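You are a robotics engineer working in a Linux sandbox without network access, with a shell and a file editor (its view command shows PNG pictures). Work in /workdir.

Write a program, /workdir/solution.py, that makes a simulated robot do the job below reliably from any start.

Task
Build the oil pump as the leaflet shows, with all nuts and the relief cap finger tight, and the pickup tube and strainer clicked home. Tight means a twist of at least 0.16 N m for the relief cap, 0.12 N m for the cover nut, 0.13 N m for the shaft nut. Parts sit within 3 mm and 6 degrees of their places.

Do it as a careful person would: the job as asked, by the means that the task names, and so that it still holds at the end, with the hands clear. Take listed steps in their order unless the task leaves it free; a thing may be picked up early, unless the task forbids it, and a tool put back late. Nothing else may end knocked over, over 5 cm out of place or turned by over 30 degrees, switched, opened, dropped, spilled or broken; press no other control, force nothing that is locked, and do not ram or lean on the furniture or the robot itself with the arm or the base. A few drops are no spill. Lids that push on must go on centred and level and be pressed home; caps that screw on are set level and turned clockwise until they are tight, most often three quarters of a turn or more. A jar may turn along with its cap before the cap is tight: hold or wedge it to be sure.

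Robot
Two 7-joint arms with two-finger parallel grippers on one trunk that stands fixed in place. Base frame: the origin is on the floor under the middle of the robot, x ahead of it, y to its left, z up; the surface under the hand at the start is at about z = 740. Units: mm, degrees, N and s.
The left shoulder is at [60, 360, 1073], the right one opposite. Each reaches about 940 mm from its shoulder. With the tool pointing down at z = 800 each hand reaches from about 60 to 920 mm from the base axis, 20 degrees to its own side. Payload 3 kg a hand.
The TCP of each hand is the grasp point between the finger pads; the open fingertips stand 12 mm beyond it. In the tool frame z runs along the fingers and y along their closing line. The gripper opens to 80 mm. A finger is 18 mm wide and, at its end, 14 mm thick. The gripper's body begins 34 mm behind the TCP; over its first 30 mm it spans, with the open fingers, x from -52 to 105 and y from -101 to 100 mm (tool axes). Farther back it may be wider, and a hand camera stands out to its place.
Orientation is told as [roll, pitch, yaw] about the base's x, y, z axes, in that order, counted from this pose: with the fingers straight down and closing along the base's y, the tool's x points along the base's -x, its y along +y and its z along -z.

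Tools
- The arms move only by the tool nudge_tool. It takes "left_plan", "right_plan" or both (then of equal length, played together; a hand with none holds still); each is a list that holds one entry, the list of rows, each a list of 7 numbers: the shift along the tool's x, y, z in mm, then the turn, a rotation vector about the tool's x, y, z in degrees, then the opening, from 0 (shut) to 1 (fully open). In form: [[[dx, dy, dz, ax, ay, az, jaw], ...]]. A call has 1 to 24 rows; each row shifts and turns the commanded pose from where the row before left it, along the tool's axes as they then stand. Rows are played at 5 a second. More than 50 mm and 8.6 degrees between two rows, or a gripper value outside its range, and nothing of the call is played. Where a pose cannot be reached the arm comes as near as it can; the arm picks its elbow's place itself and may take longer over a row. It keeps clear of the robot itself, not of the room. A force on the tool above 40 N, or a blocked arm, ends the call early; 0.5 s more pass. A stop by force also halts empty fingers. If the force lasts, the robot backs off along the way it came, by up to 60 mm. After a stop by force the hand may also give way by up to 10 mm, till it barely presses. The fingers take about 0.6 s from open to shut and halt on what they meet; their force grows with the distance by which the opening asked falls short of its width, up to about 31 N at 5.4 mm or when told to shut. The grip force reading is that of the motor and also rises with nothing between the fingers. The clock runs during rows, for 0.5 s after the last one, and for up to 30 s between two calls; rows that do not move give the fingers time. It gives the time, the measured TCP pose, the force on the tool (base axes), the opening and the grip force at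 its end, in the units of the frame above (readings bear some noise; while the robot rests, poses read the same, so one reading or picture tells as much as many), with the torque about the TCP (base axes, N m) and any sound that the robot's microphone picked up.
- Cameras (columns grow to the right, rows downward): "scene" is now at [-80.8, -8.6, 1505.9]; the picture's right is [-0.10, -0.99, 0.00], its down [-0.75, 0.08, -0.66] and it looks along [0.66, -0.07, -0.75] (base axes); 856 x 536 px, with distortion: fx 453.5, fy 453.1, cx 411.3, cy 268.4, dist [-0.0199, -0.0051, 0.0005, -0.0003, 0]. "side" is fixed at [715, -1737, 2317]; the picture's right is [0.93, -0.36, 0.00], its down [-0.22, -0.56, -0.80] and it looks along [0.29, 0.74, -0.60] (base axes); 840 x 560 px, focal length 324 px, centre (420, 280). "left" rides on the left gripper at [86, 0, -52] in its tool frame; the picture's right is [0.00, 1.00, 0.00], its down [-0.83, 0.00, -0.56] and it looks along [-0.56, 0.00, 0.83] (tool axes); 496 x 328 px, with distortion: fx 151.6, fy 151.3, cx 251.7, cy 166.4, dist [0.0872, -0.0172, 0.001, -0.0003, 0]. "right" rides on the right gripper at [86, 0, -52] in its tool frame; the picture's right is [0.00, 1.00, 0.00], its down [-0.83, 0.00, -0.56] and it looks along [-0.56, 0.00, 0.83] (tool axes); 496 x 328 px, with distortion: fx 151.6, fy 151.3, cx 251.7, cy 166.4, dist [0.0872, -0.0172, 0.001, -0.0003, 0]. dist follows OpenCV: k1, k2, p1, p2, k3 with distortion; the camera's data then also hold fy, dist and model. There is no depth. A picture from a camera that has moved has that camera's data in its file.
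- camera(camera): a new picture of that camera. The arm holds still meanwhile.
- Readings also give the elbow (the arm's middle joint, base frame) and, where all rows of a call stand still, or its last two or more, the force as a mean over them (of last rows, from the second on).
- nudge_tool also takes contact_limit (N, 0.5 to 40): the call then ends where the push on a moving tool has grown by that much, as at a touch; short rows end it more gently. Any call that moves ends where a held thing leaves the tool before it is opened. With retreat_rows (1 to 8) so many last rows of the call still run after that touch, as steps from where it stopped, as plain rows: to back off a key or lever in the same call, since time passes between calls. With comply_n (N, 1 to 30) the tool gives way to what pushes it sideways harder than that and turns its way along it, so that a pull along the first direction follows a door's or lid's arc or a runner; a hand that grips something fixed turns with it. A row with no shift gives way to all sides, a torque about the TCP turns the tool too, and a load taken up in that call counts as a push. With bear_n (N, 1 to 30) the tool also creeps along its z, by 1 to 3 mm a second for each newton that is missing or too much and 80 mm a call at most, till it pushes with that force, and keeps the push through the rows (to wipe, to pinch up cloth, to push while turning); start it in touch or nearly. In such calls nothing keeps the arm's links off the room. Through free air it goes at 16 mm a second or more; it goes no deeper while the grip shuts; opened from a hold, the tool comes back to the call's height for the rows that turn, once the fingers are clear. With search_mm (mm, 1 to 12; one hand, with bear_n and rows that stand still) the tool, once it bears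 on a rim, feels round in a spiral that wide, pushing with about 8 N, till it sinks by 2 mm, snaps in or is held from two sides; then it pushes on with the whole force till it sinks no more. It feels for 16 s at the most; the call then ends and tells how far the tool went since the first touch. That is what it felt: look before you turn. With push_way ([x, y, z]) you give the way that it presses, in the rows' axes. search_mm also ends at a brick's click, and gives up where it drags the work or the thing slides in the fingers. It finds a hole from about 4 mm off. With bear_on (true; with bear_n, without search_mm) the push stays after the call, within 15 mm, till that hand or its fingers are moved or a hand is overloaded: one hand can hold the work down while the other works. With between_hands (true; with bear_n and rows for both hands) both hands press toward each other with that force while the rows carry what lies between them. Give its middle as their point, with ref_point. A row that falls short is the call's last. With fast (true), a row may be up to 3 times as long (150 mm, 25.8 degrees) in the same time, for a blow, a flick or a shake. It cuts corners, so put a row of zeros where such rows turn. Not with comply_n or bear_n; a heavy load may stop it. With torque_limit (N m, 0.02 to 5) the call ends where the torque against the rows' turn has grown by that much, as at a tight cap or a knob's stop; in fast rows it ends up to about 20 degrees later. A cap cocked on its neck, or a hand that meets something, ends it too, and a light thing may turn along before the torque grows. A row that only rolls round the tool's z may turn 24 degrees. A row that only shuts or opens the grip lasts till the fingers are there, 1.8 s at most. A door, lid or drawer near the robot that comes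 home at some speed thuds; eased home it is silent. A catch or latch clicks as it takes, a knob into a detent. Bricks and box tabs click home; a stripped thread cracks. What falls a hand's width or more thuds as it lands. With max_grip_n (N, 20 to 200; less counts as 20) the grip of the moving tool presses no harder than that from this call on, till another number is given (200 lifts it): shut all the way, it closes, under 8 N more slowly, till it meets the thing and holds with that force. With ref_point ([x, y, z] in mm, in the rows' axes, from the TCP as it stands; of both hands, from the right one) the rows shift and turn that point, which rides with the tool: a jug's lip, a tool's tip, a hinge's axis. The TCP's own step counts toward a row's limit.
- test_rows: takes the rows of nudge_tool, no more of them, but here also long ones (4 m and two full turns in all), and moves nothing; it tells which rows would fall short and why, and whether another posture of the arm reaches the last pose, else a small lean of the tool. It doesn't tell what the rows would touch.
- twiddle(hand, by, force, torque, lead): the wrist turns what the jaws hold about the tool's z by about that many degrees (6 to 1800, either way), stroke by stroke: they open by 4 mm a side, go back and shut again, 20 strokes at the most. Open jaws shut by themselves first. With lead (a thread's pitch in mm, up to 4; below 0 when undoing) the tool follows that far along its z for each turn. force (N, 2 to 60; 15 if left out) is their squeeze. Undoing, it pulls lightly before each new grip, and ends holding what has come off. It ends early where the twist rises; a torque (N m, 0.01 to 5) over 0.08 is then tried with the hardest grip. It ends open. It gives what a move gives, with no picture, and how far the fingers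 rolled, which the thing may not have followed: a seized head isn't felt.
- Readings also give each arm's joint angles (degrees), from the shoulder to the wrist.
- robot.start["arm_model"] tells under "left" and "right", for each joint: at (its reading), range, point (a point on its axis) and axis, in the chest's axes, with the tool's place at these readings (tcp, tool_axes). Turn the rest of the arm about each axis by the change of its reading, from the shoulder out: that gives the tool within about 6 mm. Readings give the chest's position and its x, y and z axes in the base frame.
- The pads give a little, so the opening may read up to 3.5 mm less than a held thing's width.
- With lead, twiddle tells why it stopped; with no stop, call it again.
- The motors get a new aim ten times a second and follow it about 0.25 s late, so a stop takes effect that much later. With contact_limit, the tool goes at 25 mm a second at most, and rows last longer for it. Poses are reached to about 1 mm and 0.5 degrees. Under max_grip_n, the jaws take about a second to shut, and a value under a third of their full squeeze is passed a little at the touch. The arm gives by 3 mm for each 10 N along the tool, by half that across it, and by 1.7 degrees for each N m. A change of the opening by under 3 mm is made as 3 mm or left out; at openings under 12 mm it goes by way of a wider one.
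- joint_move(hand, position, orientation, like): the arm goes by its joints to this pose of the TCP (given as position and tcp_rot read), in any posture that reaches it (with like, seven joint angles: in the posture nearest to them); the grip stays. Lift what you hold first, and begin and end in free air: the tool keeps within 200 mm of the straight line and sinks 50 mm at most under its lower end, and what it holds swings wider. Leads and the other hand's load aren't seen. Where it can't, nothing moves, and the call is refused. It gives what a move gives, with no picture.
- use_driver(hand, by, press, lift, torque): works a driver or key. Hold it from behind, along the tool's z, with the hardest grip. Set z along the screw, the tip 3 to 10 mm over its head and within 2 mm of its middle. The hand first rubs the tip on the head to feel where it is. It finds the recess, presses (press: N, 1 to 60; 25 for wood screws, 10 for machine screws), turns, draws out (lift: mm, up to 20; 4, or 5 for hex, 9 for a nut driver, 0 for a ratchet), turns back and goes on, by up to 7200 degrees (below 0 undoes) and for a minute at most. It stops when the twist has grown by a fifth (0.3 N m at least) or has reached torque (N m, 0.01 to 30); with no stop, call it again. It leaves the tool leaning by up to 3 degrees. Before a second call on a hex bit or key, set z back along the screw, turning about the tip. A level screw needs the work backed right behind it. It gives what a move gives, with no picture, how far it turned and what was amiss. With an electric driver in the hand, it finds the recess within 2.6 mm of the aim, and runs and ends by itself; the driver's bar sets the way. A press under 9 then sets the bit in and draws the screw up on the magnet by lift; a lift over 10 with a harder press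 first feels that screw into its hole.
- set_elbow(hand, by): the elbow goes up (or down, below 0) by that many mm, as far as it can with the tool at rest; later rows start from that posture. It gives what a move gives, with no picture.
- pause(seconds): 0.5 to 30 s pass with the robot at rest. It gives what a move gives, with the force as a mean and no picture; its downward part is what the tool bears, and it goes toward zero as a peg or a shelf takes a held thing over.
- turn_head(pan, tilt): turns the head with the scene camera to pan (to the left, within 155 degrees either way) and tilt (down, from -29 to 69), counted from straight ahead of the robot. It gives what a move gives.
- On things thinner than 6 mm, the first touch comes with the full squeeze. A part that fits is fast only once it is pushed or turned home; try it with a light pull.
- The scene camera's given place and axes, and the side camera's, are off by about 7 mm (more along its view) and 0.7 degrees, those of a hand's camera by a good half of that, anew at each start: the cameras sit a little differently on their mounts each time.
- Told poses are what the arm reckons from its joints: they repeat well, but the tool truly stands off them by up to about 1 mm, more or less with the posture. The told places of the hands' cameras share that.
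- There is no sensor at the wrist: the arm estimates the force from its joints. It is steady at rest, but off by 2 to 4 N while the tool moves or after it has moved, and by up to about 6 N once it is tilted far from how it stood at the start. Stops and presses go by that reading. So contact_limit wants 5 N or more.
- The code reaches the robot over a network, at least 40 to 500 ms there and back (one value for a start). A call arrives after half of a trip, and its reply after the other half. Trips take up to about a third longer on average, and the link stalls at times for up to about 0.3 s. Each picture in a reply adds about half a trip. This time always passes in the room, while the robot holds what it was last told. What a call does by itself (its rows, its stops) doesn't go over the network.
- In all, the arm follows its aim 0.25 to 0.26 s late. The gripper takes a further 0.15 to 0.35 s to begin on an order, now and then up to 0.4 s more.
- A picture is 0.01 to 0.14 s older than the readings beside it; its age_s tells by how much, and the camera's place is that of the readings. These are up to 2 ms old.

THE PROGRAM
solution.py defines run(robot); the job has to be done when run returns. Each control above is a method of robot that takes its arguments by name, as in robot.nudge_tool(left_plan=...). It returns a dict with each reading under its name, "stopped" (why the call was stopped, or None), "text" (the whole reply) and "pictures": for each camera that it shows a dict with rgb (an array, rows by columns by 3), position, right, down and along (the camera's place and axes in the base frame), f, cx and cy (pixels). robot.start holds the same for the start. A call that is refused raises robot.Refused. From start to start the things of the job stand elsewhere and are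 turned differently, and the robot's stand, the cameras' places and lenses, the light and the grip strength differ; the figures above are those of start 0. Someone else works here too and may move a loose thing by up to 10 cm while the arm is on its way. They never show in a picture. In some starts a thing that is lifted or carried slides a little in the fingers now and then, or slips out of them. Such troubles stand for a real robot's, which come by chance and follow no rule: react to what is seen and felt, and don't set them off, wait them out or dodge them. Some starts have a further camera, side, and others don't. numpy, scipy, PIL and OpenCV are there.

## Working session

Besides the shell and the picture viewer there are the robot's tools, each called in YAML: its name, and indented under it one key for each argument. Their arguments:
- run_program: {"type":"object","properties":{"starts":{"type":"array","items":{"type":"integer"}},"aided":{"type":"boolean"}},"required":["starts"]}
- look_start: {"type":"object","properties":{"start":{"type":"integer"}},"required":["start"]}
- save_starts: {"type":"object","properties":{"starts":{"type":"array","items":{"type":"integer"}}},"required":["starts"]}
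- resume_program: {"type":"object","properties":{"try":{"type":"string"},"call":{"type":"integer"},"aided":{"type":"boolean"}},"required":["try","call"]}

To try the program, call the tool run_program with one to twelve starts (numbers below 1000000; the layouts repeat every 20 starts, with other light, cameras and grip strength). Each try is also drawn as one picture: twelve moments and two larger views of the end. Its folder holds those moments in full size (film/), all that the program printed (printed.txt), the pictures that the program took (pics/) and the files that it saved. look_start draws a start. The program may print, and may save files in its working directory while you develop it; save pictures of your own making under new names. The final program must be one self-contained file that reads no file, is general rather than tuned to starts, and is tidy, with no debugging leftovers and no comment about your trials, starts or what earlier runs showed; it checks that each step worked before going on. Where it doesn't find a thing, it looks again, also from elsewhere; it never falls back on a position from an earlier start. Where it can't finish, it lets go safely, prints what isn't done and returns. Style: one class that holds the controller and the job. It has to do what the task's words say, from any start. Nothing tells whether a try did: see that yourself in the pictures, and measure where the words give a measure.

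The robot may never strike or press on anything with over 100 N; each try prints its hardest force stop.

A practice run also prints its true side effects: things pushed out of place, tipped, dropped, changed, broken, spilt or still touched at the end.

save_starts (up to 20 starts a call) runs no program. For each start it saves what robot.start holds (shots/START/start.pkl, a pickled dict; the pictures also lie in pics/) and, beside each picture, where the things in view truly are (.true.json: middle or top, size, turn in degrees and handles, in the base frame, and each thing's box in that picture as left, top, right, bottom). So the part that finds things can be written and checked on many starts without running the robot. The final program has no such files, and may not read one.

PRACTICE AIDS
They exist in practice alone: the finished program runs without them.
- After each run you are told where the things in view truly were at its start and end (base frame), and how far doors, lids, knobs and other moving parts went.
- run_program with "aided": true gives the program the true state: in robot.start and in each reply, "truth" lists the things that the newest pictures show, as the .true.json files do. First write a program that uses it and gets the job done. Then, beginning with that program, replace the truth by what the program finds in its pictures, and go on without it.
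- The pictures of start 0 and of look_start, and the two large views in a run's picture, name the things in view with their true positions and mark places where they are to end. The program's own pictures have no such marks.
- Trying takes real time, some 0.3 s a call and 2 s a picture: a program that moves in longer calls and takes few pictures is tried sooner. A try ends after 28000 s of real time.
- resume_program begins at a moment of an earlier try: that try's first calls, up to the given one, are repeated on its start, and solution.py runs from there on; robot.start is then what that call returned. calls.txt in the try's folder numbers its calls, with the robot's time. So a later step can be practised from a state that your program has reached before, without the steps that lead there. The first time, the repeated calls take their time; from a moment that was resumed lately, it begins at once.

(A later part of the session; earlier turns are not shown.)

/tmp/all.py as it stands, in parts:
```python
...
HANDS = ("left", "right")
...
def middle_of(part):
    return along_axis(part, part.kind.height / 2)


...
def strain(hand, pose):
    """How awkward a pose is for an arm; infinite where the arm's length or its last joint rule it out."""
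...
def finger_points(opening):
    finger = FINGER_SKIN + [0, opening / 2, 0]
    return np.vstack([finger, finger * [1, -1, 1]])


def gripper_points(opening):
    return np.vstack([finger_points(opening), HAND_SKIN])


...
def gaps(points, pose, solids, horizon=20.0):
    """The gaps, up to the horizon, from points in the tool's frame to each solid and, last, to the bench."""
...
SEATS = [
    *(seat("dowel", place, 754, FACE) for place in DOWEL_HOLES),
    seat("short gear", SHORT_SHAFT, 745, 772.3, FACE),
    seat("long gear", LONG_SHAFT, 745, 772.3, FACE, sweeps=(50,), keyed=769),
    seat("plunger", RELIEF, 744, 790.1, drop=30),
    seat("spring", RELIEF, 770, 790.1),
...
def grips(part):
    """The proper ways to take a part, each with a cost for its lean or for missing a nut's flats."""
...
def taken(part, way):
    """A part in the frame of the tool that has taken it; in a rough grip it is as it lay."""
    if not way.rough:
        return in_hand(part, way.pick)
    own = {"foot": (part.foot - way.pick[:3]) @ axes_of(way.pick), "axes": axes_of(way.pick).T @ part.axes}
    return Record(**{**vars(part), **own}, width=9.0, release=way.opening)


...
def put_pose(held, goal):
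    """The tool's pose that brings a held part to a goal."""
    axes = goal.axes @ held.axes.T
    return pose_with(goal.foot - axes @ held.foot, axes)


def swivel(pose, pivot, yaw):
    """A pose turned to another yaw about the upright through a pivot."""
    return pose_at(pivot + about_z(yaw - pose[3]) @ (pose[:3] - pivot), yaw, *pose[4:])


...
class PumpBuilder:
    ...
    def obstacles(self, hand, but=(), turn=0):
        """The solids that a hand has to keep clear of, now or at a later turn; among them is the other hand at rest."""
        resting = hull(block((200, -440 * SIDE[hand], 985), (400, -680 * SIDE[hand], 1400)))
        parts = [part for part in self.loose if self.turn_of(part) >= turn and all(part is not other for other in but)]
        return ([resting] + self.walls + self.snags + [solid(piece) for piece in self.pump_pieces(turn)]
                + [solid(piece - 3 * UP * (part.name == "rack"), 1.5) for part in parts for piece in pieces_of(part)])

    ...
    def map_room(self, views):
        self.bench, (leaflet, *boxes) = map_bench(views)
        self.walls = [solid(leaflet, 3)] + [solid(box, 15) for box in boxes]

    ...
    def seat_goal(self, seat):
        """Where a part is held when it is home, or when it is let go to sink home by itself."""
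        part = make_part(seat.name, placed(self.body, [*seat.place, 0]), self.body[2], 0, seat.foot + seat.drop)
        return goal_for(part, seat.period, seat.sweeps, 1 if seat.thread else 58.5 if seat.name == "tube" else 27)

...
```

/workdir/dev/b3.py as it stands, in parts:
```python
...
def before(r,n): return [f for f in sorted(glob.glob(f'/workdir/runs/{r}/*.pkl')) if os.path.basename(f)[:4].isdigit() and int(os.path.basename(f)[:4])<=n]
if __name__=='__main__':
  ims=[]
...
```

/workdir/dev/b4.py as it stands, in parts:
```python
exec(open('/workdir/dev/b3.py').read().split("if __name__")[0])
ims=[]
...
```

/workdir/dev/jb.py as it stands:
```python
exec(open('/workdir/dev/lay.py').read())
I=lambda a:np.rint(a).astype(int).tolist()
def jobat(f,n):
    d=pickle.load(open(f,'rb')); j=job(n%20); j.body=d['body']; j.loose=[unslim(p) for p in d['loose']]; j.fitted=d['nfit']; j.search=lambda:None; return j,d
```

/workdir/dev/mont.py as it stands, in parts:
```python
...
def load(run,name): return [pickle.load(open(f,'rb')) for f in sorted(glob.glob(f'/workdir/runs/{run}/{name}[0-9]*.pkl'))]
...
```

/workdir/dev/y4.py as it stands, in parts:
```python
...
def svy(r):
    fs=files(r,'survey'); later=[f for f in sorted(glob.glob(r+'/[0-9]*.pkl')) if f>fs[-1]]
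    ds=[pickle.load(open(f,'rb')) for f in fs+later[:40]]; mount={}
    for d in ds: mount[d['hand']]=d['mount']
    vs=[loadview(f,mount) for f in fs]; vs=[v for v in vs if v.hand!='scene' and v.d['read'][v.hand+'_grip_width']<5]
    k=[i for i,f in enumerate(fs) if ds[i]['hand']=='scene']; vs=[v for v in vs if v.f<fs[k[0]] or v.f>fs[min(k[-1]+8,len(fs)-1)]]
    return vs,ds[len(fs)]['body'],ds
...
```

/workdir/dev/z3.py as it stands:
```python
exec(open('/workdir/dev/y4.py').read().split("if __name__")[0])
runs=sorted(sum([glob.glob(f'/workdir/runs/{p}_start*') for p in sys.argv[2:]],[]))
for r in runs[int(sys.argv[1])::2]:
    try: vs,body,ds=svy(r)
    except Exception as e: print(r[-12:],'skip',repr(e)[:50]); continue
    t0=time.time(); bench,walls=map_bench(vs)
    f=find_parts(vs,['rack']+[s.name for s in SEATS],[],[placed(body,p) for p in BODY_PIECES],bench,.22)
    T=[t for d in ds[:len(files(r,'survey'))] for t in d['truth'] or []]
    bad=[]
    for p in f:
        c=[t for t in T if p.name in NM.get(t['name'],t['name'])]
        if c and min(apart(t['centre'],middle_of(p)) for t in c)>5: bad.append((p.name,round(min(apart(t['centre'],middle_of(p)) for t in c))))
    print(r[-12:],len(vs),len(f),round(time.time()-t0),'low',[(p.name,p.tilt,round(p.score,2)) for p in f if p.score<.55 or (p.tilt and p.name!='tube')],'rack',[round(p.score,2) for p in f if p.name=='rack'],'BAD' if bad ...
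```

```bash
cd /workdir; cat dev/lay.py dev/t.py | head -80; grep -n "^>" runs/033_start211/log.txt | sed -n '60,95p' | cut -c1-200
```

```text
exec(open('/workdir/dev/t.py').read())
LAY={**pickle.load(open('/workdir/dev/lay0.pkl','rb')),**pickle.load(open('/workdir/dev/lay1.pkl','rb'))}
def job(n):
    L=LAY[n]; j=PumpBuilder(Record(start=pickle.load(open(glob.glob('/workdir/runs/020_start20/start.pkl')[0],'rb')))); j.body=L['body']; j.bench=L['bench']; j.loose=[unslim(p) for p in L['loose']]
    j.walls=[solid(L['walls'][0],3)]+[solid(b,15) for b in L['walls'][1:]]
    T=truths(n+20)
    for nm in('short gear','long gear'):
        t=[t for t in T if NM.get(t['name'])==nm][0]
        if t['tilt']<5: j.loose=[p for p in j.loose if p.name!=nm]+[make_part(nm,t['centre'],t['yaw'])]
    return j
import glob,pickle,sys,time
_s=''.join(open(f).read() for f in sorted(glob.glob('/workdir/src/[1-8]*.py'))); open('/tmp/all.py','w').write(_s); exec(compile(_s,'/tmp/all.py','exec'))
np.set_printoptions(precision=2,suppress=True,linewidth=200)
def ld(n,name): return pickle.load(open(glob.glob(f'/workdir/runs/02[01]_start{n}/{name}.pkl')[0],'rb'))
def V(d): return add_colour_maps(make_view(d,d['tcp'][1] if d.get('tcp') else None))
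def tbody(T):
    t=[t for t in T if t['name']=='oil pump body'][0]; return np.r_[np.array(t['centre'][:2])-23.4*heading(t['yaw'])[:2],t['yaw']]
def mont(ims,cols,out='/workdir/v/a.png'):
    ims=[np.clip(i*255 if i.ndim==2 else i,0,255).astype(np.uint8) for i in ims]; ims=[i[...,None].repeat(3,2) if i.ndim==2 else i for i in ims]
    while len(ims)%cols: ims.append(ims[0]*0)
    cv2.imwrite(out,np.vstack([np.hstack(ims[j:j+cols]) for j in range(0,len(ims),cols)])[...,::-1])
def gam(rgb,g=.7): return 255*(np.clip(rgb,0,255)/255)**g
CAL=pickle.load(open('/workdir/dev/cal.pkl','rb'))
def survey(n,ks=range(9)):
    vs=[]
    for h in 'lr':
        for k in ks:
            d=ld(n,f's{h}{k}'); v=V(d); v.tcp=d['tcp'][0]; remount(v,CAL[n,h][0]); hide_gripper(v,80); vs.append(v)
    return vs
def truths(n):
    T={}
    for nm in ['sc0']+[f's{h}{k}' for h in 'lr' for k in range(9)]:
        for t in ld(n,nm)['truth']: T[t['name'],round(t['centre'][0]/8),round(t['centre'][1]/8)]=t
    o=[]
    for t in T.values():
        if not any(u['name']==t['name'] and apart(u['centre'],t['centre'])<5 for u in o): o.append(t)
    return o
def top(im): return im[::-1,::-1]
NM={'long-shaft gear':'long gear','short-shaft gear':'short gear','relief plunger':'plunger','relief spring':'spring','flanged bush':'bush','pump cover':'cover'}
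def show(v,p,half=30,k=4,pieces=None,mp=None,dots=None):
    u=project(v,middle_of(p) if hasattr(p,'kind') else p); M=np.array([[k,0,half*k-k*u[0]],[0,k,half*k-k*u[1]]]); sz=(int(2*half*k),)*2
    im=gam(cv2.warpAffine(v.rgb if mp is None else mp[...,None].repeat(3,2)*255,M,sz,flags=cv2.INTER_CUBIC)).astype(np.uint8).copy()
    if hasattr(p,'kind'):
        for pc in pieces_of(p,pieces):
            q=project(v,pc)*k+M[:,2]; cv2.polylines(im,[cv2.convexHull((q*16).astype(np.int32))],True,(255,0,0),1,cv2.LINE_AA,4)
    if dots is not None:
        for q in project(v,dots)*k+M[:,2]:
            if np.abs(q).max()<5000: cv2.circle(im,(int(q[0]*16),int(q[1]*16)),16,(255,255,0),-1,cv2.LINE_AA,4)
    return top(im)
import os
def unslim(p): return p and Record(**{k:v for k,v in p.items() if k!='colour'},kind=KINDS[p['name']])
def rdir(n): return sorted(glob.glob(f'/workdir/runs/*_start{n}'))[-1] if isinstance(n,int) else n
def loadview(f,mount=None):
    d=pickle.load(open(f,'rb')); h=d['hand']
    if h=='scene': v=add_colour_maps(make_view(d)); v.d=d; v.hand=h; return v
    r=d['read']; ro=r[h+'_tcp_rot']; v=make_view(d,tool_axes(ro[2],ro[1],ro[0])); v.tcp=np.array(r[h+'_position'],float); v.hand=h
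    remount(v,d['mount'] if mount is None else mount[h]); ld_=unslim(d['held']); hide_gripper(v,r[h+'_grip_width'],pieces_of(ld_) if ld_ else ()); v.d=d; v.f=f
    add_colour_maps(v)
    for p in d['loose']:
        if p['name']=='rack': discount_rack(v,unslim(p))
    return v
def files(n,pat): return sorted(glob.glob(f'{rdir(n)}/*_{pat}.pkl'))
NM.update({'pickup tube':'tube','pickup strainer':'strainer'})
RUNS=sorted(glob.glob('/workdir/runs/02[23]_start*'))
def closeups(names=None,runs=None):
    for r in runs or RUNS:
        for f in files(r,'nadir*'):
            k=int(os.path.basename(f).split('nadir')[1].split('_')[0]); nm=f.split('_')[-1][:-4].replace('-',' ')
            if names and nm not in names or not files(r,f'hover{k}_*'): continue
            v=loadview(f); u=loadview(files(r,f'hover{k}_*')[0]); p=unslim(v.d['loose'][k])
            T=[t for t in v.d['truth']+u.d['truth'] if p.name in NM.get(t['name'],t['name']) and apart(t['centre'],middle_of(p))<12]
            yield r[-2:],p,v,u,(T[0] if T else None)
290:> tight
291:> DONE relief cap
292:> FIT cover 7
295:> body [680.3, -92.2, 282.1] [-0.1, 1.1, -360.1]
298:> inspect cover 0.68 [-0.7, -0.3, 0.0] true-est [-0.3, 0.1, 0.0] yaw 42.0/42 tilt 0
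299:> plan right direct 3.4 [704, -494, 765, 132, 0, 0] [680, -92, 814, 12, 0, 0] 0
306:> held cover [-0.8, -0.3, 0.1] tilt 0
313:> proud -0.4
315:> DONE cover
316:> FIT bush 8
319:> inspect bush 0.9 [-1.3, 0.7, 0.0] true-est [0.2, -0.1, -0.5] yaw 21.0/0 tilt 0
320:> plan right direct 3.7 [459, -41, 770, 100, 0, 0] [677, -75, 816, 112, 0, 0] 0
327:> across [-23, -106, 859] True
328:> body [680.2, -91.9, 282.1] [-0.0, 0.8, -360.1]
329:> held bush [-0.2, 0.3, 0.5] tilt 0
338:> proud 0.2
340:> DONE bush
341:> FIT bush 9
345:> inspect bush 0.95 [0.0, 0.0, 0.0] true-est [-1.2, 0.1, -0.5] yaw 7.0/0 tilt 0
346:> plan left direct 7.6 [410, -89, 770, -120, 0, 0] [684, -109, 816, -118, 0, 0] 0
353:> across [-33, -102, 858] True
354:> body [681.5, -92.1, 282.4] [-1.4, 1.0, -360.4]
355:> held bush [0.7, -0.3, 0.1] tilt 1
359:> feel
366:> proud 0.5
368:> DONE bush
369:> FIT cover nut 10
373:> inspect cover nut 0.91 [0.0, 0.0, 0.0] true-est [-0.6, -0.4, -0.5] yaw 153.0/1 tilt 0
374:> plan right ROUGH 10.0 [479, -127, 754, 91, 0, 0] [450, -110, 754, 80, 0, 0] 0
385:> inspect cover nut 0.87 [2.7, 0.3, 0.0] true-est [-0.7, -0.3, -0.5] yaw 142.0/-10 tilt 0
386:> plan right ROUGH 10.0 [453, -110, 754, 80, 0, 0] [450, -110, 754, 80, 0, 0] 0
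397:> inspect cover nut 0.9 [2.0, -1.3, 0.0] true-est [0.0, 0.3, -0.5] yaw 143.0/-8 tilt 0
398:> plan right ROUGH 10.0 [452, -111, 754, 82, 0, 0] [450, -110, 754, 80, 0, 0] 0
409:> inspect cover nut 0.87 [1.1, 0.5, 0.0] true-est [-0.1, 0.5, -0.5] yaw 141.0/-10 tilt 0
410:> plan right ROUGH 10.0 [451, -109, 754, 80, 0, 0] [450, -110, 754, 80, 0, 0] 0
421:> inspect cover nut 0.9 [1.3, -0.7, 0.0] true-est [-0.3, 0.7, -0.5] yaw 141.0/-10 tilt 0
```

```bash
cd /workdir; pkill -f z3.py; cat /tmp/z31.txt | cut -c1-160; cat dev/y4.py | head -20; cat > dev/d1.py <<'EOF'
exec(open('/workdir/dev/b3.py').read().split("if __name__")[0]); exec(open('/workdir/dev/y4.py').read().split("if __name__")[0].split('\n',1)[1])
def jobrun(r,n):
    f=before(r,n)[-1]; j,d=jobat(f,int(r.split('start')[1])); vs,body,ds=svy('/workdir/runs/'+r); j.map_room(vs[:24]); return j
if __name__=='__main__':
    j=jobrun('033_start211',282); print(j.body,j.fitted,[(w.low.round(),w.high.round()) for w in j.walls])
    p=[p for p in j.loose if p.name=='cover nut'][0]; home=j.seat_goal(SEATS[10]); print(home.foot)
    for hand in HANDS:
        way=sorted(grips(p),key=lambda w:w.lean)[0]; held=taken(p,way); S=j.obstacles(hand,[p]); first=put_pose(held,home)
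        pts=np.vstack([gripper_points(held.release),finger_points(held.width)])
        for yaw in range(-240,241,15):
            pose=swivel(first,middle_of(home),yaw); g=[gaps(pts,pose,[s])[:-1].min() for s in S]; k=int(np.argmin(g))
            print(hand,yaw,round(strain(hand,pose),2),round(min(g),1),k,S[k].low.round(),S[k].high.round())
EOF
time python dev/d1.py
```

```text
028_start103 24 19 431 low [('long gear', 0, 0.49), ('tube', 77.1, 0.48)] rack [0.57]  
028_start106 24 19 33 low [] rack [0.72]  
028_start112 24 19 48 low [] rack [0.64]  
028_start115 24 19 62 low [] rack [0.85]  
028_start117 24 19 51 low [] rack [0.79]  
028_start119 24 19 82 low [('short gear', 0, 0.46)] rack [0.73]  
030_start119 24 19 75 low [('short gear', 0, 0.46)] rack [0.74]  
030_start122 24 19 36 low [('long gear', 0, 0.53)] rack [0.76]  
030_start126 24 19 47 low [] rack [0.65]  
030_start128 24 19 43 low [] rack [0.76]  
030_start130 24 19 39 low [('short gear', 0, 0.54)] rack [0.68]  
030_start138 24 19 92 low [('long gear', 0, 0.38)] rack [0.68]  
exec(open('/workdir/dev/t.py').read())
def svy(r):
    fs=files(r,'survey'); later=[f for f in sorted(glob.glob(r+'/[0-9]*.pkl')) if f>fs[-1]]
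    ds=[pickle.load(open(f,'rb')) for f in fs+later[:40]]; mount={}
    for d in ds: mount[d['hand']]=d['mount']
    vs=[loadview(f,mount) for f in fs]; vs=[v for v in vs if v.hand!='scene' and v.d['read'][v.hand+'_grip_width']<5]
    k=[i for i,f in enumerate(fs) if ds[i]['hand']=='scene']; vs=[v for v in vs if v.f<fs[k[0]] or v.f>fs[min(k[-1]+8,len(fs)-1)]]
    return vs,ds[len(fs)]['body'],ds
if __name__=='__main__': pass
[680.17 -91.95 282.08] 9 [(array([ 797., -284.,  717.]), array([ 998.,  144., 1011.])), (array([ 845., -753.,  705.]), array([1035., -485.,  955.]))]
[ 730.24 -139.52  790.4 ]
left -240 inf 2.9 6 [ 725. -144.  720.] [ 735. -135.  803.]
left -225 inf 2.8 6 [ 725. -144.  720.] [ 735. -135.  803.]
left -210 inf 2.2 1 [ 797. -284.  717.] [ 998.  144. 1011.]
left -195 inf -2.8 1 [ 797. -284.  717.] [ 998.  144. 1011.]
left -180 inf -0.9 1 [ 797. -284.  717.] [ 998.  144. 1011.]
left -165 inf -2.8 1 [ 797. -284.  717.] [ 998.  144. 1011.]
left -150 inf -2.0 16 [672. -80. 720.] [681. -70. 845.]
left -135 inf -1.4 16 [672. -80. 720.] [681. -70. 845.]
left -120 inf 2.8 6 [ 725. -144.  720.] [ 735. -135.  803.]
left -105 inf -1.1 1 [ 797. -284.  717.] [ 998.  144. 1011.]
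left -90 inf 0.7 1 [ 797. -284.  717.] [ 998.  144. 1011.]
left -75 inf -1.1 1 [ 797. -284.  717.] [ 998.  144. 1011.]
left -60 inf 2.9 6 [ 725. -144.  720.] [ 735. -135.  803.]
left -45 inf 2.8 6 [ 725. -144.  720.] [ 735. -135.  803.]
left -30 inf 2.8 6 [ 725. -144.  720.] [ 735. -135.  803.]
left -15 inf 2.8 6 [ 725. -144.  720.] [ 735. -135.  803.]
left 0 inf 1.2 23 [ 703. -113.  720.] [729. -87. 804.]
left 15 inf 2.4 23 [ 703. -113.  720.] [729. -87. 804.]
left 30 inf -2.0 16 [672. -80. 720.] [681. -70. 845.]
left 45 inf -1.4 16 [672. -80. 720.] [681. -70. 845.]
left 60 inf 2.8 6 [ 725. -144.  720.] [ 735. -135.  803.]
left 75 inf -1.1 1 [ 797. -284.  717.] [ 998.  144. 1011.]
left 90 inf 0.7 1 [ 797. -284.  717.] [ 998.  144. 1011.]
left 105 inf -1.1 1 [ 797. -284.  717.] [ 998.  144. 1011.]
left 120 inf 2.9 6 [ 725. -144.  720.] [ 735. -135.  803.]
left 135 inf 2.8 6 [ 725. -144.  720.] [ 735. -135.  803.]
left 150 inf 2.2 1 [ 797. -284.  717.] [ 998.  144. 1011.]
left 165 inf -2.8 1 [ 797. -284.  717.] [ 998.  144. 1011.]
left 180 inf -0.9 1 [ 797. -284.  717.] [ 998.  144. 1011.]
left 195 inf -2.8 1 [ 797. -284.  717.] [ 998.  144. 1011.]
left 210 inf -2.0 16 [672. -80. 720.] [681. -70. 845.]
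left 225 inf -1.4 16 [672. -80. 720.] [681. -70. 845.]
left 240 inf 2.8 6 [ 725. -144.  720.] [ 735. -135.  803.]
right -240 inf 2.9 6 [ 725. -144.  720.] [ 735. -135.  803.]
right -225 inf 2.8 6 [ 725. -144.  720.] [ 735. -135.  803.]
right -210 inf 2.2 1 [ 797. -284.  717.] [ 998.  144. 1011.]
right -195 inf -2.8 1 [ 797. -284.  717.] [ 998.  144. 1011.]
right -180 inf -0.9 1 [ 797. -284.  717.] [ 998.  144. 1011.]
right -165 inf -2.8 1 [ 797. -284.  717.] [ 998.  144. 1011.]
right -150 inf -2.0 16 [672. -80. 720.] [681. -70. 845.]
right -135 inf -1.4 16 [672. -80. 720.] [681. -70. 845.]
right -120 inf 2.8 6 [ 725. -144.  720.] [ 735. -135.  803.]
right -105 inf -1.1 1 [ 797. -284.  717.] [ 998.  144. 1011.]
right -90 inf 0.7 1 [ 797. -284.  717.] [ 998.  144. 1011.]
right -75 0.44 -1.1 1 [ 797. -284.  717.] [ 998.  144. 1011.]
right -60 0.33 2.9 6 [ 725. -144.  720.] [ 735. -135.  803.]
right -45 0.26 2.8 6 [ 725. -144.  720.] [ 735. -135.  803.]
right -30 0.21 2.8 6 [ 725. -144.  720.] [ 735. -135.  803.]
right -15 0.18 2.8 6 [ 725. -144.  720.] [ 735. -135.  803.]
right 0 0.16 1.2 23 [ 703. -113.  720.] [729. -87. 804.]
right 15 0.15 2.4 23 [ 703. -113.  720.] [729. -87. 804.]
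right 30 0.15 -2.0 16 [672. -80. 720.] [681. -70. 845.]
right 45 0.15 -1.4 16 [672. -80. 720.] [681. -70. 845.]
right 60 0.15 2.8 6 [ 725. -144.  720.] [ 735. -135.  803.]
right 75 0.15 -1.1 1 [ 797. -284.  717.] [ 998.  144. 1011.]
right 90 0.15 0.7 1 [ 797. -284.  717.] [ 998.  144. 1011.]
right 105 0.15 -1.1 1 [ 797. -284.  717.] [ 998.  144. 1011.]
right 120 0.16 2.9 6 [ 725. -144.  720.] [ 735. -135.  803.]
right 135 0.17 2.8 6 [ 725. -144.  720.] [ 735. -135.  803.]
right 150 0.19 2.2 1 [ 797. -284.  717.] [ 998.  144. 1011.]
right 165 0.23 -2.8 1 [ 797. -284.  717.] [ 998.  144. 1011.]
right 180 0.3 -0.9 1 [ 797. -284.  717.] [ 998.  144. 1011.]
right 195 0.39 -2.8 1 [ 797. -284.  717.] [ 998.  144. 1011.]
right 210 0.52 -2.0 16 [672. -80. 720.] [681. -70. 845.]
right 225 inf -1.4 16 [672. -80. 720.] [681. -70. 845.]
right 240 inf 2.8 6 [ 725. -144.  720.] [ 735. -135.  803.]
real	0m4.225s
user	0m4.699s
sys	0m0.202s
```

```bash
cd /workdir; grep -E "^#(59[0-9]|60[0-9]|61[0-2]|63[3-9]|64[0-2]) .* l \[" runs/033_start207/log.txt | sed -E 's/ F\[.* j\[/ j[/' | cut -c1-130; python - <<'EOF'
import pickle,glob
s=pickle.load(open(glob.glob('/workdir/runs/020_start20/start.pkl')[0],'rb'))
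for j in s['arm_model']['left']['joints'] if 'joints' in s['arm_model']['left'] else [s['arm_model']['left']]: print(j)
EOF
grep -h "out of reach" runs/0[23]*/log.txt | grep -v "t1[34]" | cut -c1-60,170-330 | head; grep -l "out of reach" runs/0[23]*/log.txt; cat dev/arm.py dev/kin.py | head -70
```

```text
#633 t1395.3 pause0 l [487.0, -27.4, 830.0] [1.1, -58.3, -80.5] j[144, -79, -106, 135, 34, -22, -120] {'seconds': 0.5}  ['left_sti
#637 t1402.5 nudge1 l [476.7, -0.8, 845.3] [0.1, -58.2, -79.9] j[139, -76, -105, 141, 35, -20, -119]   
#638 t1403.3 nudge1 l [476.6, 5.5, 850.3] [0.1, -58.2, -80.1] j[137, -74, -104, 142, 35, -19, -119]   
#639 t1407.2 nudge16 l [547.7, 80.7, 889.1] [-0.6, -26.3, -37.0] j[163, -40, -117, 116, 106, -33, -124]   ['left hand out of reach
#640 t1409.0 nudge6 l [546.6, 81.2, 933.5] [-0.6, -26.3, -37.0] j[163, -34, -118, 112, 123, -33, -139]   
#641 t1411.0 nudge6 l [546.7, 82.0, 933.0] [-0.6, -26.3, -37.0] j[163, -34, -118, 112, 123, -33, -139]   ['left hand out of reach,
#642 t1413.1 nudge6 l [547.2, 84.4, 930.6] [-0.6, -26.3, -36.0] j[164, -34, -119, 112, 122, -32, -138]   ['left hand out of reach,
{'at': [6.67, 0.11, 3.47, 128.73, -0.03, 51.06, 10.2], 'range': [[-164.0, 164.0], [-99.0, 99.0], [-164.0, 164.0], [6.0, 174.0], [-164.0, 164.0], [-33.0, 179.0], [-209.0, 119.0]], 'point': [[60.0, 360.0, 0.0], [60.0, 360.0, 0.0], [60.6, 359.9, 316.0], [141.8, 345.4, 315.8], [487.2, 283.6, 139.2], [487.2, 283.6, 139.2], [574.0, 268.0, 32.4]], 'axis': [[0.0, 0.0, -1.0], [0.1162, 0.9932, 0.0], [-0.002, 0.0002, -1.0], [0.1762, 0.9844, -0.0001], [-0.7667, 0.1373, 0.6272], [0.1765, 0.9843, 0.0004], [-0.0017, -0.0001, 1.0]], 'slides': [False, False, False, False, False, False, False], 'tcp': [574.1, 268.0, -67.6], 'tool_axes': [[-1.0, -0.0006, -0.0017], [-0.0006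, 1.0, 0.0001], [0.0017, 0.0001, -1.0]]}
#155 t293.3 nudge19 r [533.5, 86.0, 871.4] [0.0, -0.1, 30.7](row 14: joint 1 at its end (1 is at the shoulder); short by 10.0 mm and 4.0 degrees)', "right joints allow a turn about the tool's z of: [60.0, -260.0]"]
#47 t73.3 nudge24 l [295.6, 364.4, 960.4] [0.2, -0.1, -35.8]18 (row 18: joint 2, 4 at its end (1 is at the shoulder); short by 45.0 mm and 7.0 degrees)', "left joints allow a turn about the tool's z of: [120.0, -200.0]"]
#64 t115.2 set_e0 r [691.9, -410.0, 927.9] [0.1, 0.3, 0.2] Fached as far as the arm can: row 1']
#1217 t1919.7 set_e0 r [589.4, 5.5, 859.4] [-0.2, 0.0, 141.9proached as far as the arm can: row 1']
#1493 t2415.1 set_e0 r [581.2, -19.4, 888.3] [-0.2, 0.0, 177, approached as far as the arm can: row 1']
#1604 t2630.4 set_e0 r [642.8, -57.5, 859.7] [0.0, 0.2, -58.proached as far as the arm can: row 1']
#1638 t2697.6 set_e0 r [340.7, -559.3, 1000.2] [-0.3, 0.0, 0, approached as far as the arm can: row 1']
#38 t57.4 set_e0 r [341.5, -560.6, 999.6] [0.0, 0.1, 0.2] F[ed as far as the arm can: row 1']
#155 t280.5 set_e0 l [470.9, -8.8, 927.7] [0.1, 0.0, -0.1] F as far as the arm can: row 1']
#745 t1190.8 set_e0 r [576.7, -131.8, 858.1] [-0.2, 0.0, 164approached as far as the arm can: row 1']
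runs/023_start47/log.txt
runs/023_start59/log.txt
runs/024_start60/log.txt
runs/024_start63/log.txt
runs/024_start64/log.txt
runs/024_start67/log.txt
runs/025_start61/log.txt
runs/025_start66/log.txt
runs/025_start71/log.txt
runs/025_start83/log.txt
runs/027_start100/log.txt
runs/027_start102/log.txt
runs/027_start104/log.txt
runs/027_start107/log.txt
runs/027_start108/log.txt
runs/027_start109/log.txt
runs/027_start110/log.txt
runs/027_start114/log.txt
runs/028_start101/log.txt
runs/028_start103/log.txt
runs/028_start105/log.txt
runs/028_start106/log.txt
runs/028_start111/log.txt
runs/028_start112/log.txt
runs/028_start113/log.txt
runs/028_start115/log.txt
runs/028_start116/log.txt
runs/028_start117/log.txt
runs/028_start118/log.txt
runs/028_start119/log.txt
runs/030_start115/log.txt
runs/030_start119/log.txt
runs/030_start120/log.txt
runs/030_start122/log.txt
runs/030_start124/log.txt
runs/030_start126/log.txt
runs/030_start127/log.txt
runs/030_start128/log.txt
runs/030_start129/log.txt
runs/030_start130/log.txt
runs/030_start134/log.txt
runs/030_start138/log.txt
runs/031_start141/log.txt
runs/031_start143/log.txt
runs/031_start145/log.txt
runs/031_start147/log.txt
runs/031_start150/log.txt
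runs/031_start152/log.txt
runs/031_start154/log.txt
runs/031_start157/log.txt
runs/032_start161/log.txt
runs/032_start163/log.txt
runs/032_start165/log.txt
runs/032_start167/log.txt
runs/032_start170/log.txt
runs/032_start172/log.txt
runs/032_start174/log.txt
runs/032_start177/log.txt
runs/033_start200/log.txt
runs/033_start201/log.txt
runs/033_start202/log.txt
runs/033_start203/log.txt
runs/033_start204/log.txt
runs/033_start205/log.txt
runs/033_start206/log.txt
runs/033_start207/log.txt
runs/033_start208/log.txt
runs/033_start209/log.txt
runs/033_start210/log.txt
runs/033_start211/log.txt
def Ryaw(yaw,pitch=0,roll=0): return rpy2R([roll,pitch,yaw])
class Arm:
    def __init__(s,b,h):
        s.b=b; s.h=h; s.sync(); s.jaw=min(1,b.last[h+'_grip_width']/80) if b.last[h+'_grasp_force']<5 else 0
    def meas(s): return s.b.pose(s.h)
    def sync(s): s.p,s.R=s.meas(); s.n=0
    def rd(s,k): return s.b.last[s.h+'_'+k]
    def show(s,tag=''):
        if tag in('','fine') and not s.b.last['stopped']: return
        tag=f"#{s.b.n} {tag} "+(s.b.last['stopped'] or '').replace("the force on the tool changed by as much as was asked","touch").split("; the commanded")[0]
        o=s.b.last; extra=[l[:230] for l in o["text"].split("\n") if not l.startswith(("left","right","chest","head","clock","stopped","stops so"))]
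        print(f"   {tag} {s.h[0]} {s.rd('position')} {s.rd('tcp_rot')} F{s.rd('contact_force')} M{s.rd('moment')} w{s.rd('grip_width')} g{s.rd('grasp_force')} j7 {s.rd('joint angles')[6]} t{o['clock']}",extra or '')
    def raw(s,rows,tag='',**kw):
        o=s.b.call('nudge_tool',**{s.h+'_plan':[[[float(v) for v in r] for r in rows]]},**kw); s.sync(); s.jaw=rows[-1][6]; s.show(tag); return o
    def to(s,p1,R1=None,jaw=None,step=45,tag='',hold=0,**kw):
        if R1 is None: R1=s.R
        if np.shape(R1)==(): R1=Ryaw(R1)
        if jaw is not None: s.jaw=jaw
        p1=np.array(p1,float); rows=s.b.rows(s.p,s.R,p1,R1,s.jaw,step)+[[0,0,0,0,0,0,s.jaw]]*hold
        for k in range(0,len(rows),24):
            o=s.b.call('nudge_tool',**{s.h+'_plan':[rows[k:k+24]]},**kw)
            if o['stopped']: break
        m,Rm=s.meas()
        if o['stopped'] or np.linalg.norm(m-p1)>4: s.sync()
        else:
            s.p,s.R=p1,R1
            if s.n<4 and not kw:
                s.n+=1; g=1/(s.n+1); s.p=s.p+g*(m-s.p); s.R=s.R@Rot.from_rotvec(g*Rot.from_matrix(s.R.T@Rm).as_rotvec()).as_matrix()
        s.show(tag); return o
    def z(s,z,**kw): return s.to([s.p[0],s.p[1],z],**kw)
    def fine(s,p1,R1=None,tol=.35):
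        p1=np.array(p1,float)
        if R1 is None: R1=s.R
        s.to(p1,R1)
        for k in range(4):
            e=p1-s.meas()[0]
            if np.hypot(*e[:2])<tol: break
            s.to(s.p+e*[.7,.7,0],R1,tag='fine')
    def grip(s,w,**kw):
        s.jaw=w/80; o=s.b.call('nudge_tool',**{s.h+'_plan':[[[0,0,0,0,0,0,s.jaw]]]},**kw); s.show('grip'); return o
    def travel(s,p,yaw,zs=900,jaw=None):
        if s.p[2]<zs-1: s.z(zs)
        s.to([p[0],p[1],zs],yaw,jaw=jaw)
    def look(s,name): return s.b.snap(s.h,name)
def Rz(a):
    a=np.radians(a); return np.array([[np.cos(a),-np.sin(a),0],[np.sin(a),np.cos(a),0],[0,0,1]])
def B(x,y,z=0): return np.array([620.3,-19.1,z])+Rz(-2.65)@np.array([x,y,0])
def truth(b,names):
    o=b.call('camera',camera='scene')
    print('TRUTH',[(t['name'],t['centre'],t['foot_top_z'],t['yaw'],t['tilt']) for t in o['truth'] if any(n in t['name'] for n in names)])

def where(b,name,near=None):
    o=b.call('camera',camera='scene'); T=[t for t in o['truth'] if t['name']==name]
    t=min(T,key=lambda t:np.hypot(t['centre'][0]-near[0],t['centre'][1]-near[1])); print('at',name,t['centre'],t['yaw']); return np.array(t['centre'][:2]),t['yaw']
def tw(A,tag='twiddle',**kw):
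    o=A.b.call('twiddle',hand=A.h,**kw); A.sync(); A.jaw=A.rd('grip_width')/80; A.show(tag); return o
def pick(A,name,near,z,opening,yaw=None,dyaw=0,zs=900,off=[0,0]):
    b=A.b; p,y=where(b,name,near)
    for k in range(3):
        A.travel(p+Rz(y)[:2,:2]@off,y+dyaw if yaw is None else yaw,jaw=opening/80,zs=zs); A.fine([*(p+Rz(y)[:2,:2]@off),z+25])
        q,y=where(b,name,p)
        if np.hypot(*(q-p))<1.5: break
        p=q
    A.z(z); A.grip(0)
def strokes(A,n,ang,wopen,tq=.3,lead=1.5):
    """hand is open at the stroke's start"""
    m=int(np.ceil(ang/24)); p=A.p.copy(); R=A.R.copy(); j=wopen/80
    for k in range(n):
        o=A.b.call('nudge_tool',**{A.h+'_plan':[[[0,0,0,0,0,0,0]]+[[0,0,0,0,0,ang/m,0]]*m]},torque_limit=tq); A.jaw=0
        A.show(f'stroke{k}')
```

```bash
cd /workdir; grep -E "^#5[0-9][0-9] .* l \[" runs/033_start207/log.txt | sed -E 's/ F\[.* j\[/ j[/' | cut -c1-120 | awk 'NR<=3||/nudge[0-9][0-9]|joint|set_e/' | tail -12; echo; for r in runs/033_* runs/030_*; do grep -B2 "DONE shaft nut" $r/log.txt | head -1 | sed -E 's/ F\[.* j\[/ j[/' | cut -c1-110 | sed "s/^/${r: -3} /"; done; echo; grep -h "joint" runs/03[03]*/log.txt | grep -E "^#[0-9]+ t[0-9.]+ joint" | sed -E 's/ F\[.* j\[/ j[/' | cut -c1-100 | head -8; grep -c -E "^#[0-9]+ t[0-9.]+ joint" runs/033*/log.txt | tr '\n' ' '
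```

```text
#561 t1227.9 pause0 l [340.7, 559.5, 999.0] [-0.3, 0.0, 0.0] j[-16, -32, -20, 160, -13, 51, -25] {'seconds': 0.5}  
#565 t1234.0 pause0 l [340.7, 559.6, 998.9] [-0.3, 0.0, 0.0] j[-16, -32, -20, 160, -13, 51, -25] {'seconds': 0.5}  
#568 t1238.0 pause0 l [340.7, 559.6, 998.9] [-0.3, 0.0, 0.0] j[-16, -32, -20, 160, -13, 51, -25] {'seconds': 0.5}  

200 #776 t1610.8 nudge1 r [600.0, -86.9, 842.9] [0.0, -57.8, 90.0] j[-29, 44, 48, 119, 56, 30, -133]   
201 #685 t1579.5 nudge1 l [557.5, -70.8, 843.3] [-0.1, -57.8, -89.8] j[39, 34, -6, 111, 100, 48, -139]   
203 #655 t1378.6 nudge1 l [602.9, 2.9, 841.9] [-0.5, -58.4, -89.6] j[31, 35, -8, 111, 92, 54, -139]   
204 #707 t1489.9 nudge1 r [613.9, -227.1, 843.7] [0.0, -58.0, 90.0] j[-20, 32, 21, 118, 62, 54, -141]   
205 #711 t1550.0 nudge1 r [581.1, -33.4, 844.8] [-0.5, -58.1, 90.0] j[-23, 44, 50, 119, 64, 25, -136]   
206 #709 t1572.0 nudge1 l [611.5, 51.9, 843.2] [-0.3, -58.1, -89.9] j[37, 36, -21, 112, 93, 63, -140]   
207 #637 t1402.5 nudge1 l [476.7, -0.8, 845.3] [0.1, -58.2, -79.9] j[139, -76, -105, 141, 35, -20, -119]   
208 #685 t1477.8 nudge1 l [407.4, -19.0, 844.3] [-0.1, -57.8, -90.5] j[141, -69, -110, 148, 12, -15, -100]   
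209 #650 t1396.6 nudge1 l [520.9, -35.1, 842.5] [0.4, -57.8, -90.3] j[38, 29, -6, 121, 102, 49, -145]   
210 #713 t1451.9 nudge1 l [729.8, 13.3, 841.5] [-0.2, -57.8, -90.0] j[9, 52, 11, 83, 67, 50, -123]   
115 #657 t1511.0 nudge1 l [531.9, 149.4, 844.1] [-0.1, -57.8, -90.0] j[128, -45, -117, 136, 48, 25, -134]   
119 #731 t1683.0 nudge1 r [704.3, -188.1, 842.0] [0.1, -57.9, 90.1] j[-10, 44, 16, 98, 59, 56, -131]   
120 #698 t1784.2 nudge1 r [602.3, -86.2, 844.4] [0.0, -58.2, 90.0] j[-27, 43, 46, 118, 58, 32, -134]   
124 #673 t1440.6 nudge1 r [611.9, -222.7, 842.2] [0.3, -57.8, 89.7] j[-16, 32, 17, 118, 64, 55, -142]   
126 #711 t1569.2 nudge1 l [612.2, 52.9, 843.4] [0.4, -57.9, -89.6] j[31, 34, -13, 113, 91, 59, -140]   
127 #667 t1572.5 nudge1 l [478.2, 0.5, 843.7] [0.3, -58.3, -79.6] j[48, 22, -14, 134, 119, 48, -152]   
128 #730 t1859.5 nudge1 l [408.6, -20.7, 845.1] [0.3, -58.1, -89.9] j[86, 26, -47, 141, 119, 61, -148]   
129 #661 t1633.2 nudge1 l [520.6, -34.7, 843.9] [0.6, -57.9, -90.4] j[43, 29, -12, 122, 103, 51, -144]   
130 #828 t1699.7 nudge1 l [731.8, 14.5, 840.7] [0.2, -58.0, -90.4] j[24, 52, -8, 82, 82, 60, -125]   
138 #692 t1542.0 nudge1 l [648.0, -127.6, 842.2] [-0.1, -58.3, -89.5] j[21, 50, 15, 87, 78, 37, -124]   

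#600 t1367.2 joint0 l [340.1, 560.1, 1000.4] [-0.1, 0.0, -0.2] j[-20, -32, -16, 160, -10, 51, -27] {
#383 t886.2 joint0 l [339.9, 559.6, 999.8] [0.1, -0.1, -0.3] j[-19, -32, -16, 160, -11, 51, -26] {'p
#134 t329.5 joint0 l [340.1, 559.4, 1000.2] [0.1, 0.2, -0.1] j[-15, -33, -20, 160, -14, 52, -24] {'p
#697 t1783.0 joint0 l [339.6, 559.7, 1000.7] [0.0, -0.1, 0.2] j[-16, -33, -20, 160, -14, 52, -24] {'
#354 t733.9 joint0 l [339.6, 560.2, 999.8] [0.1, 0.1, 0.0] j[-19, -32, -17, 160, -11, 51, -26] {'pos
#672 t1439.7 joint0 l [339.6, 559.9, 1000.2] [0.0, -0.3, -0.1] j[-19, -32, -17, 160, -11, 51, -26] {
#676 t1447.8 joint0 r [340.0, -560.3, 999.8] [-0.1, 0.1, -0.3] j[-15, -33, -20, 160, -14, 52, -24] {
#706 t1522.8 joint0 l [340.2, 560.2, 999.7] [0.0, 0.1, 0.1] j[-19, -32, -17, 160, -11, 51, -26] {'po
runs/033_start200/log.txt:2 runs/033_start201/log.txt:0 runs/033_start202/log.txt:2 runs/033_start203/log.txt:0 runs/033_start204/log.txt:2 runs/033_start205/log.txt:3 runs/033_start206/log.txt:2 runs/033_start207/log.txt:1 runs/033_start208/log.txt:2 runs/033_start209/log.txt:1 runs/033_start210/log.txt:1 runs/033_start211/log.txt:1 
```

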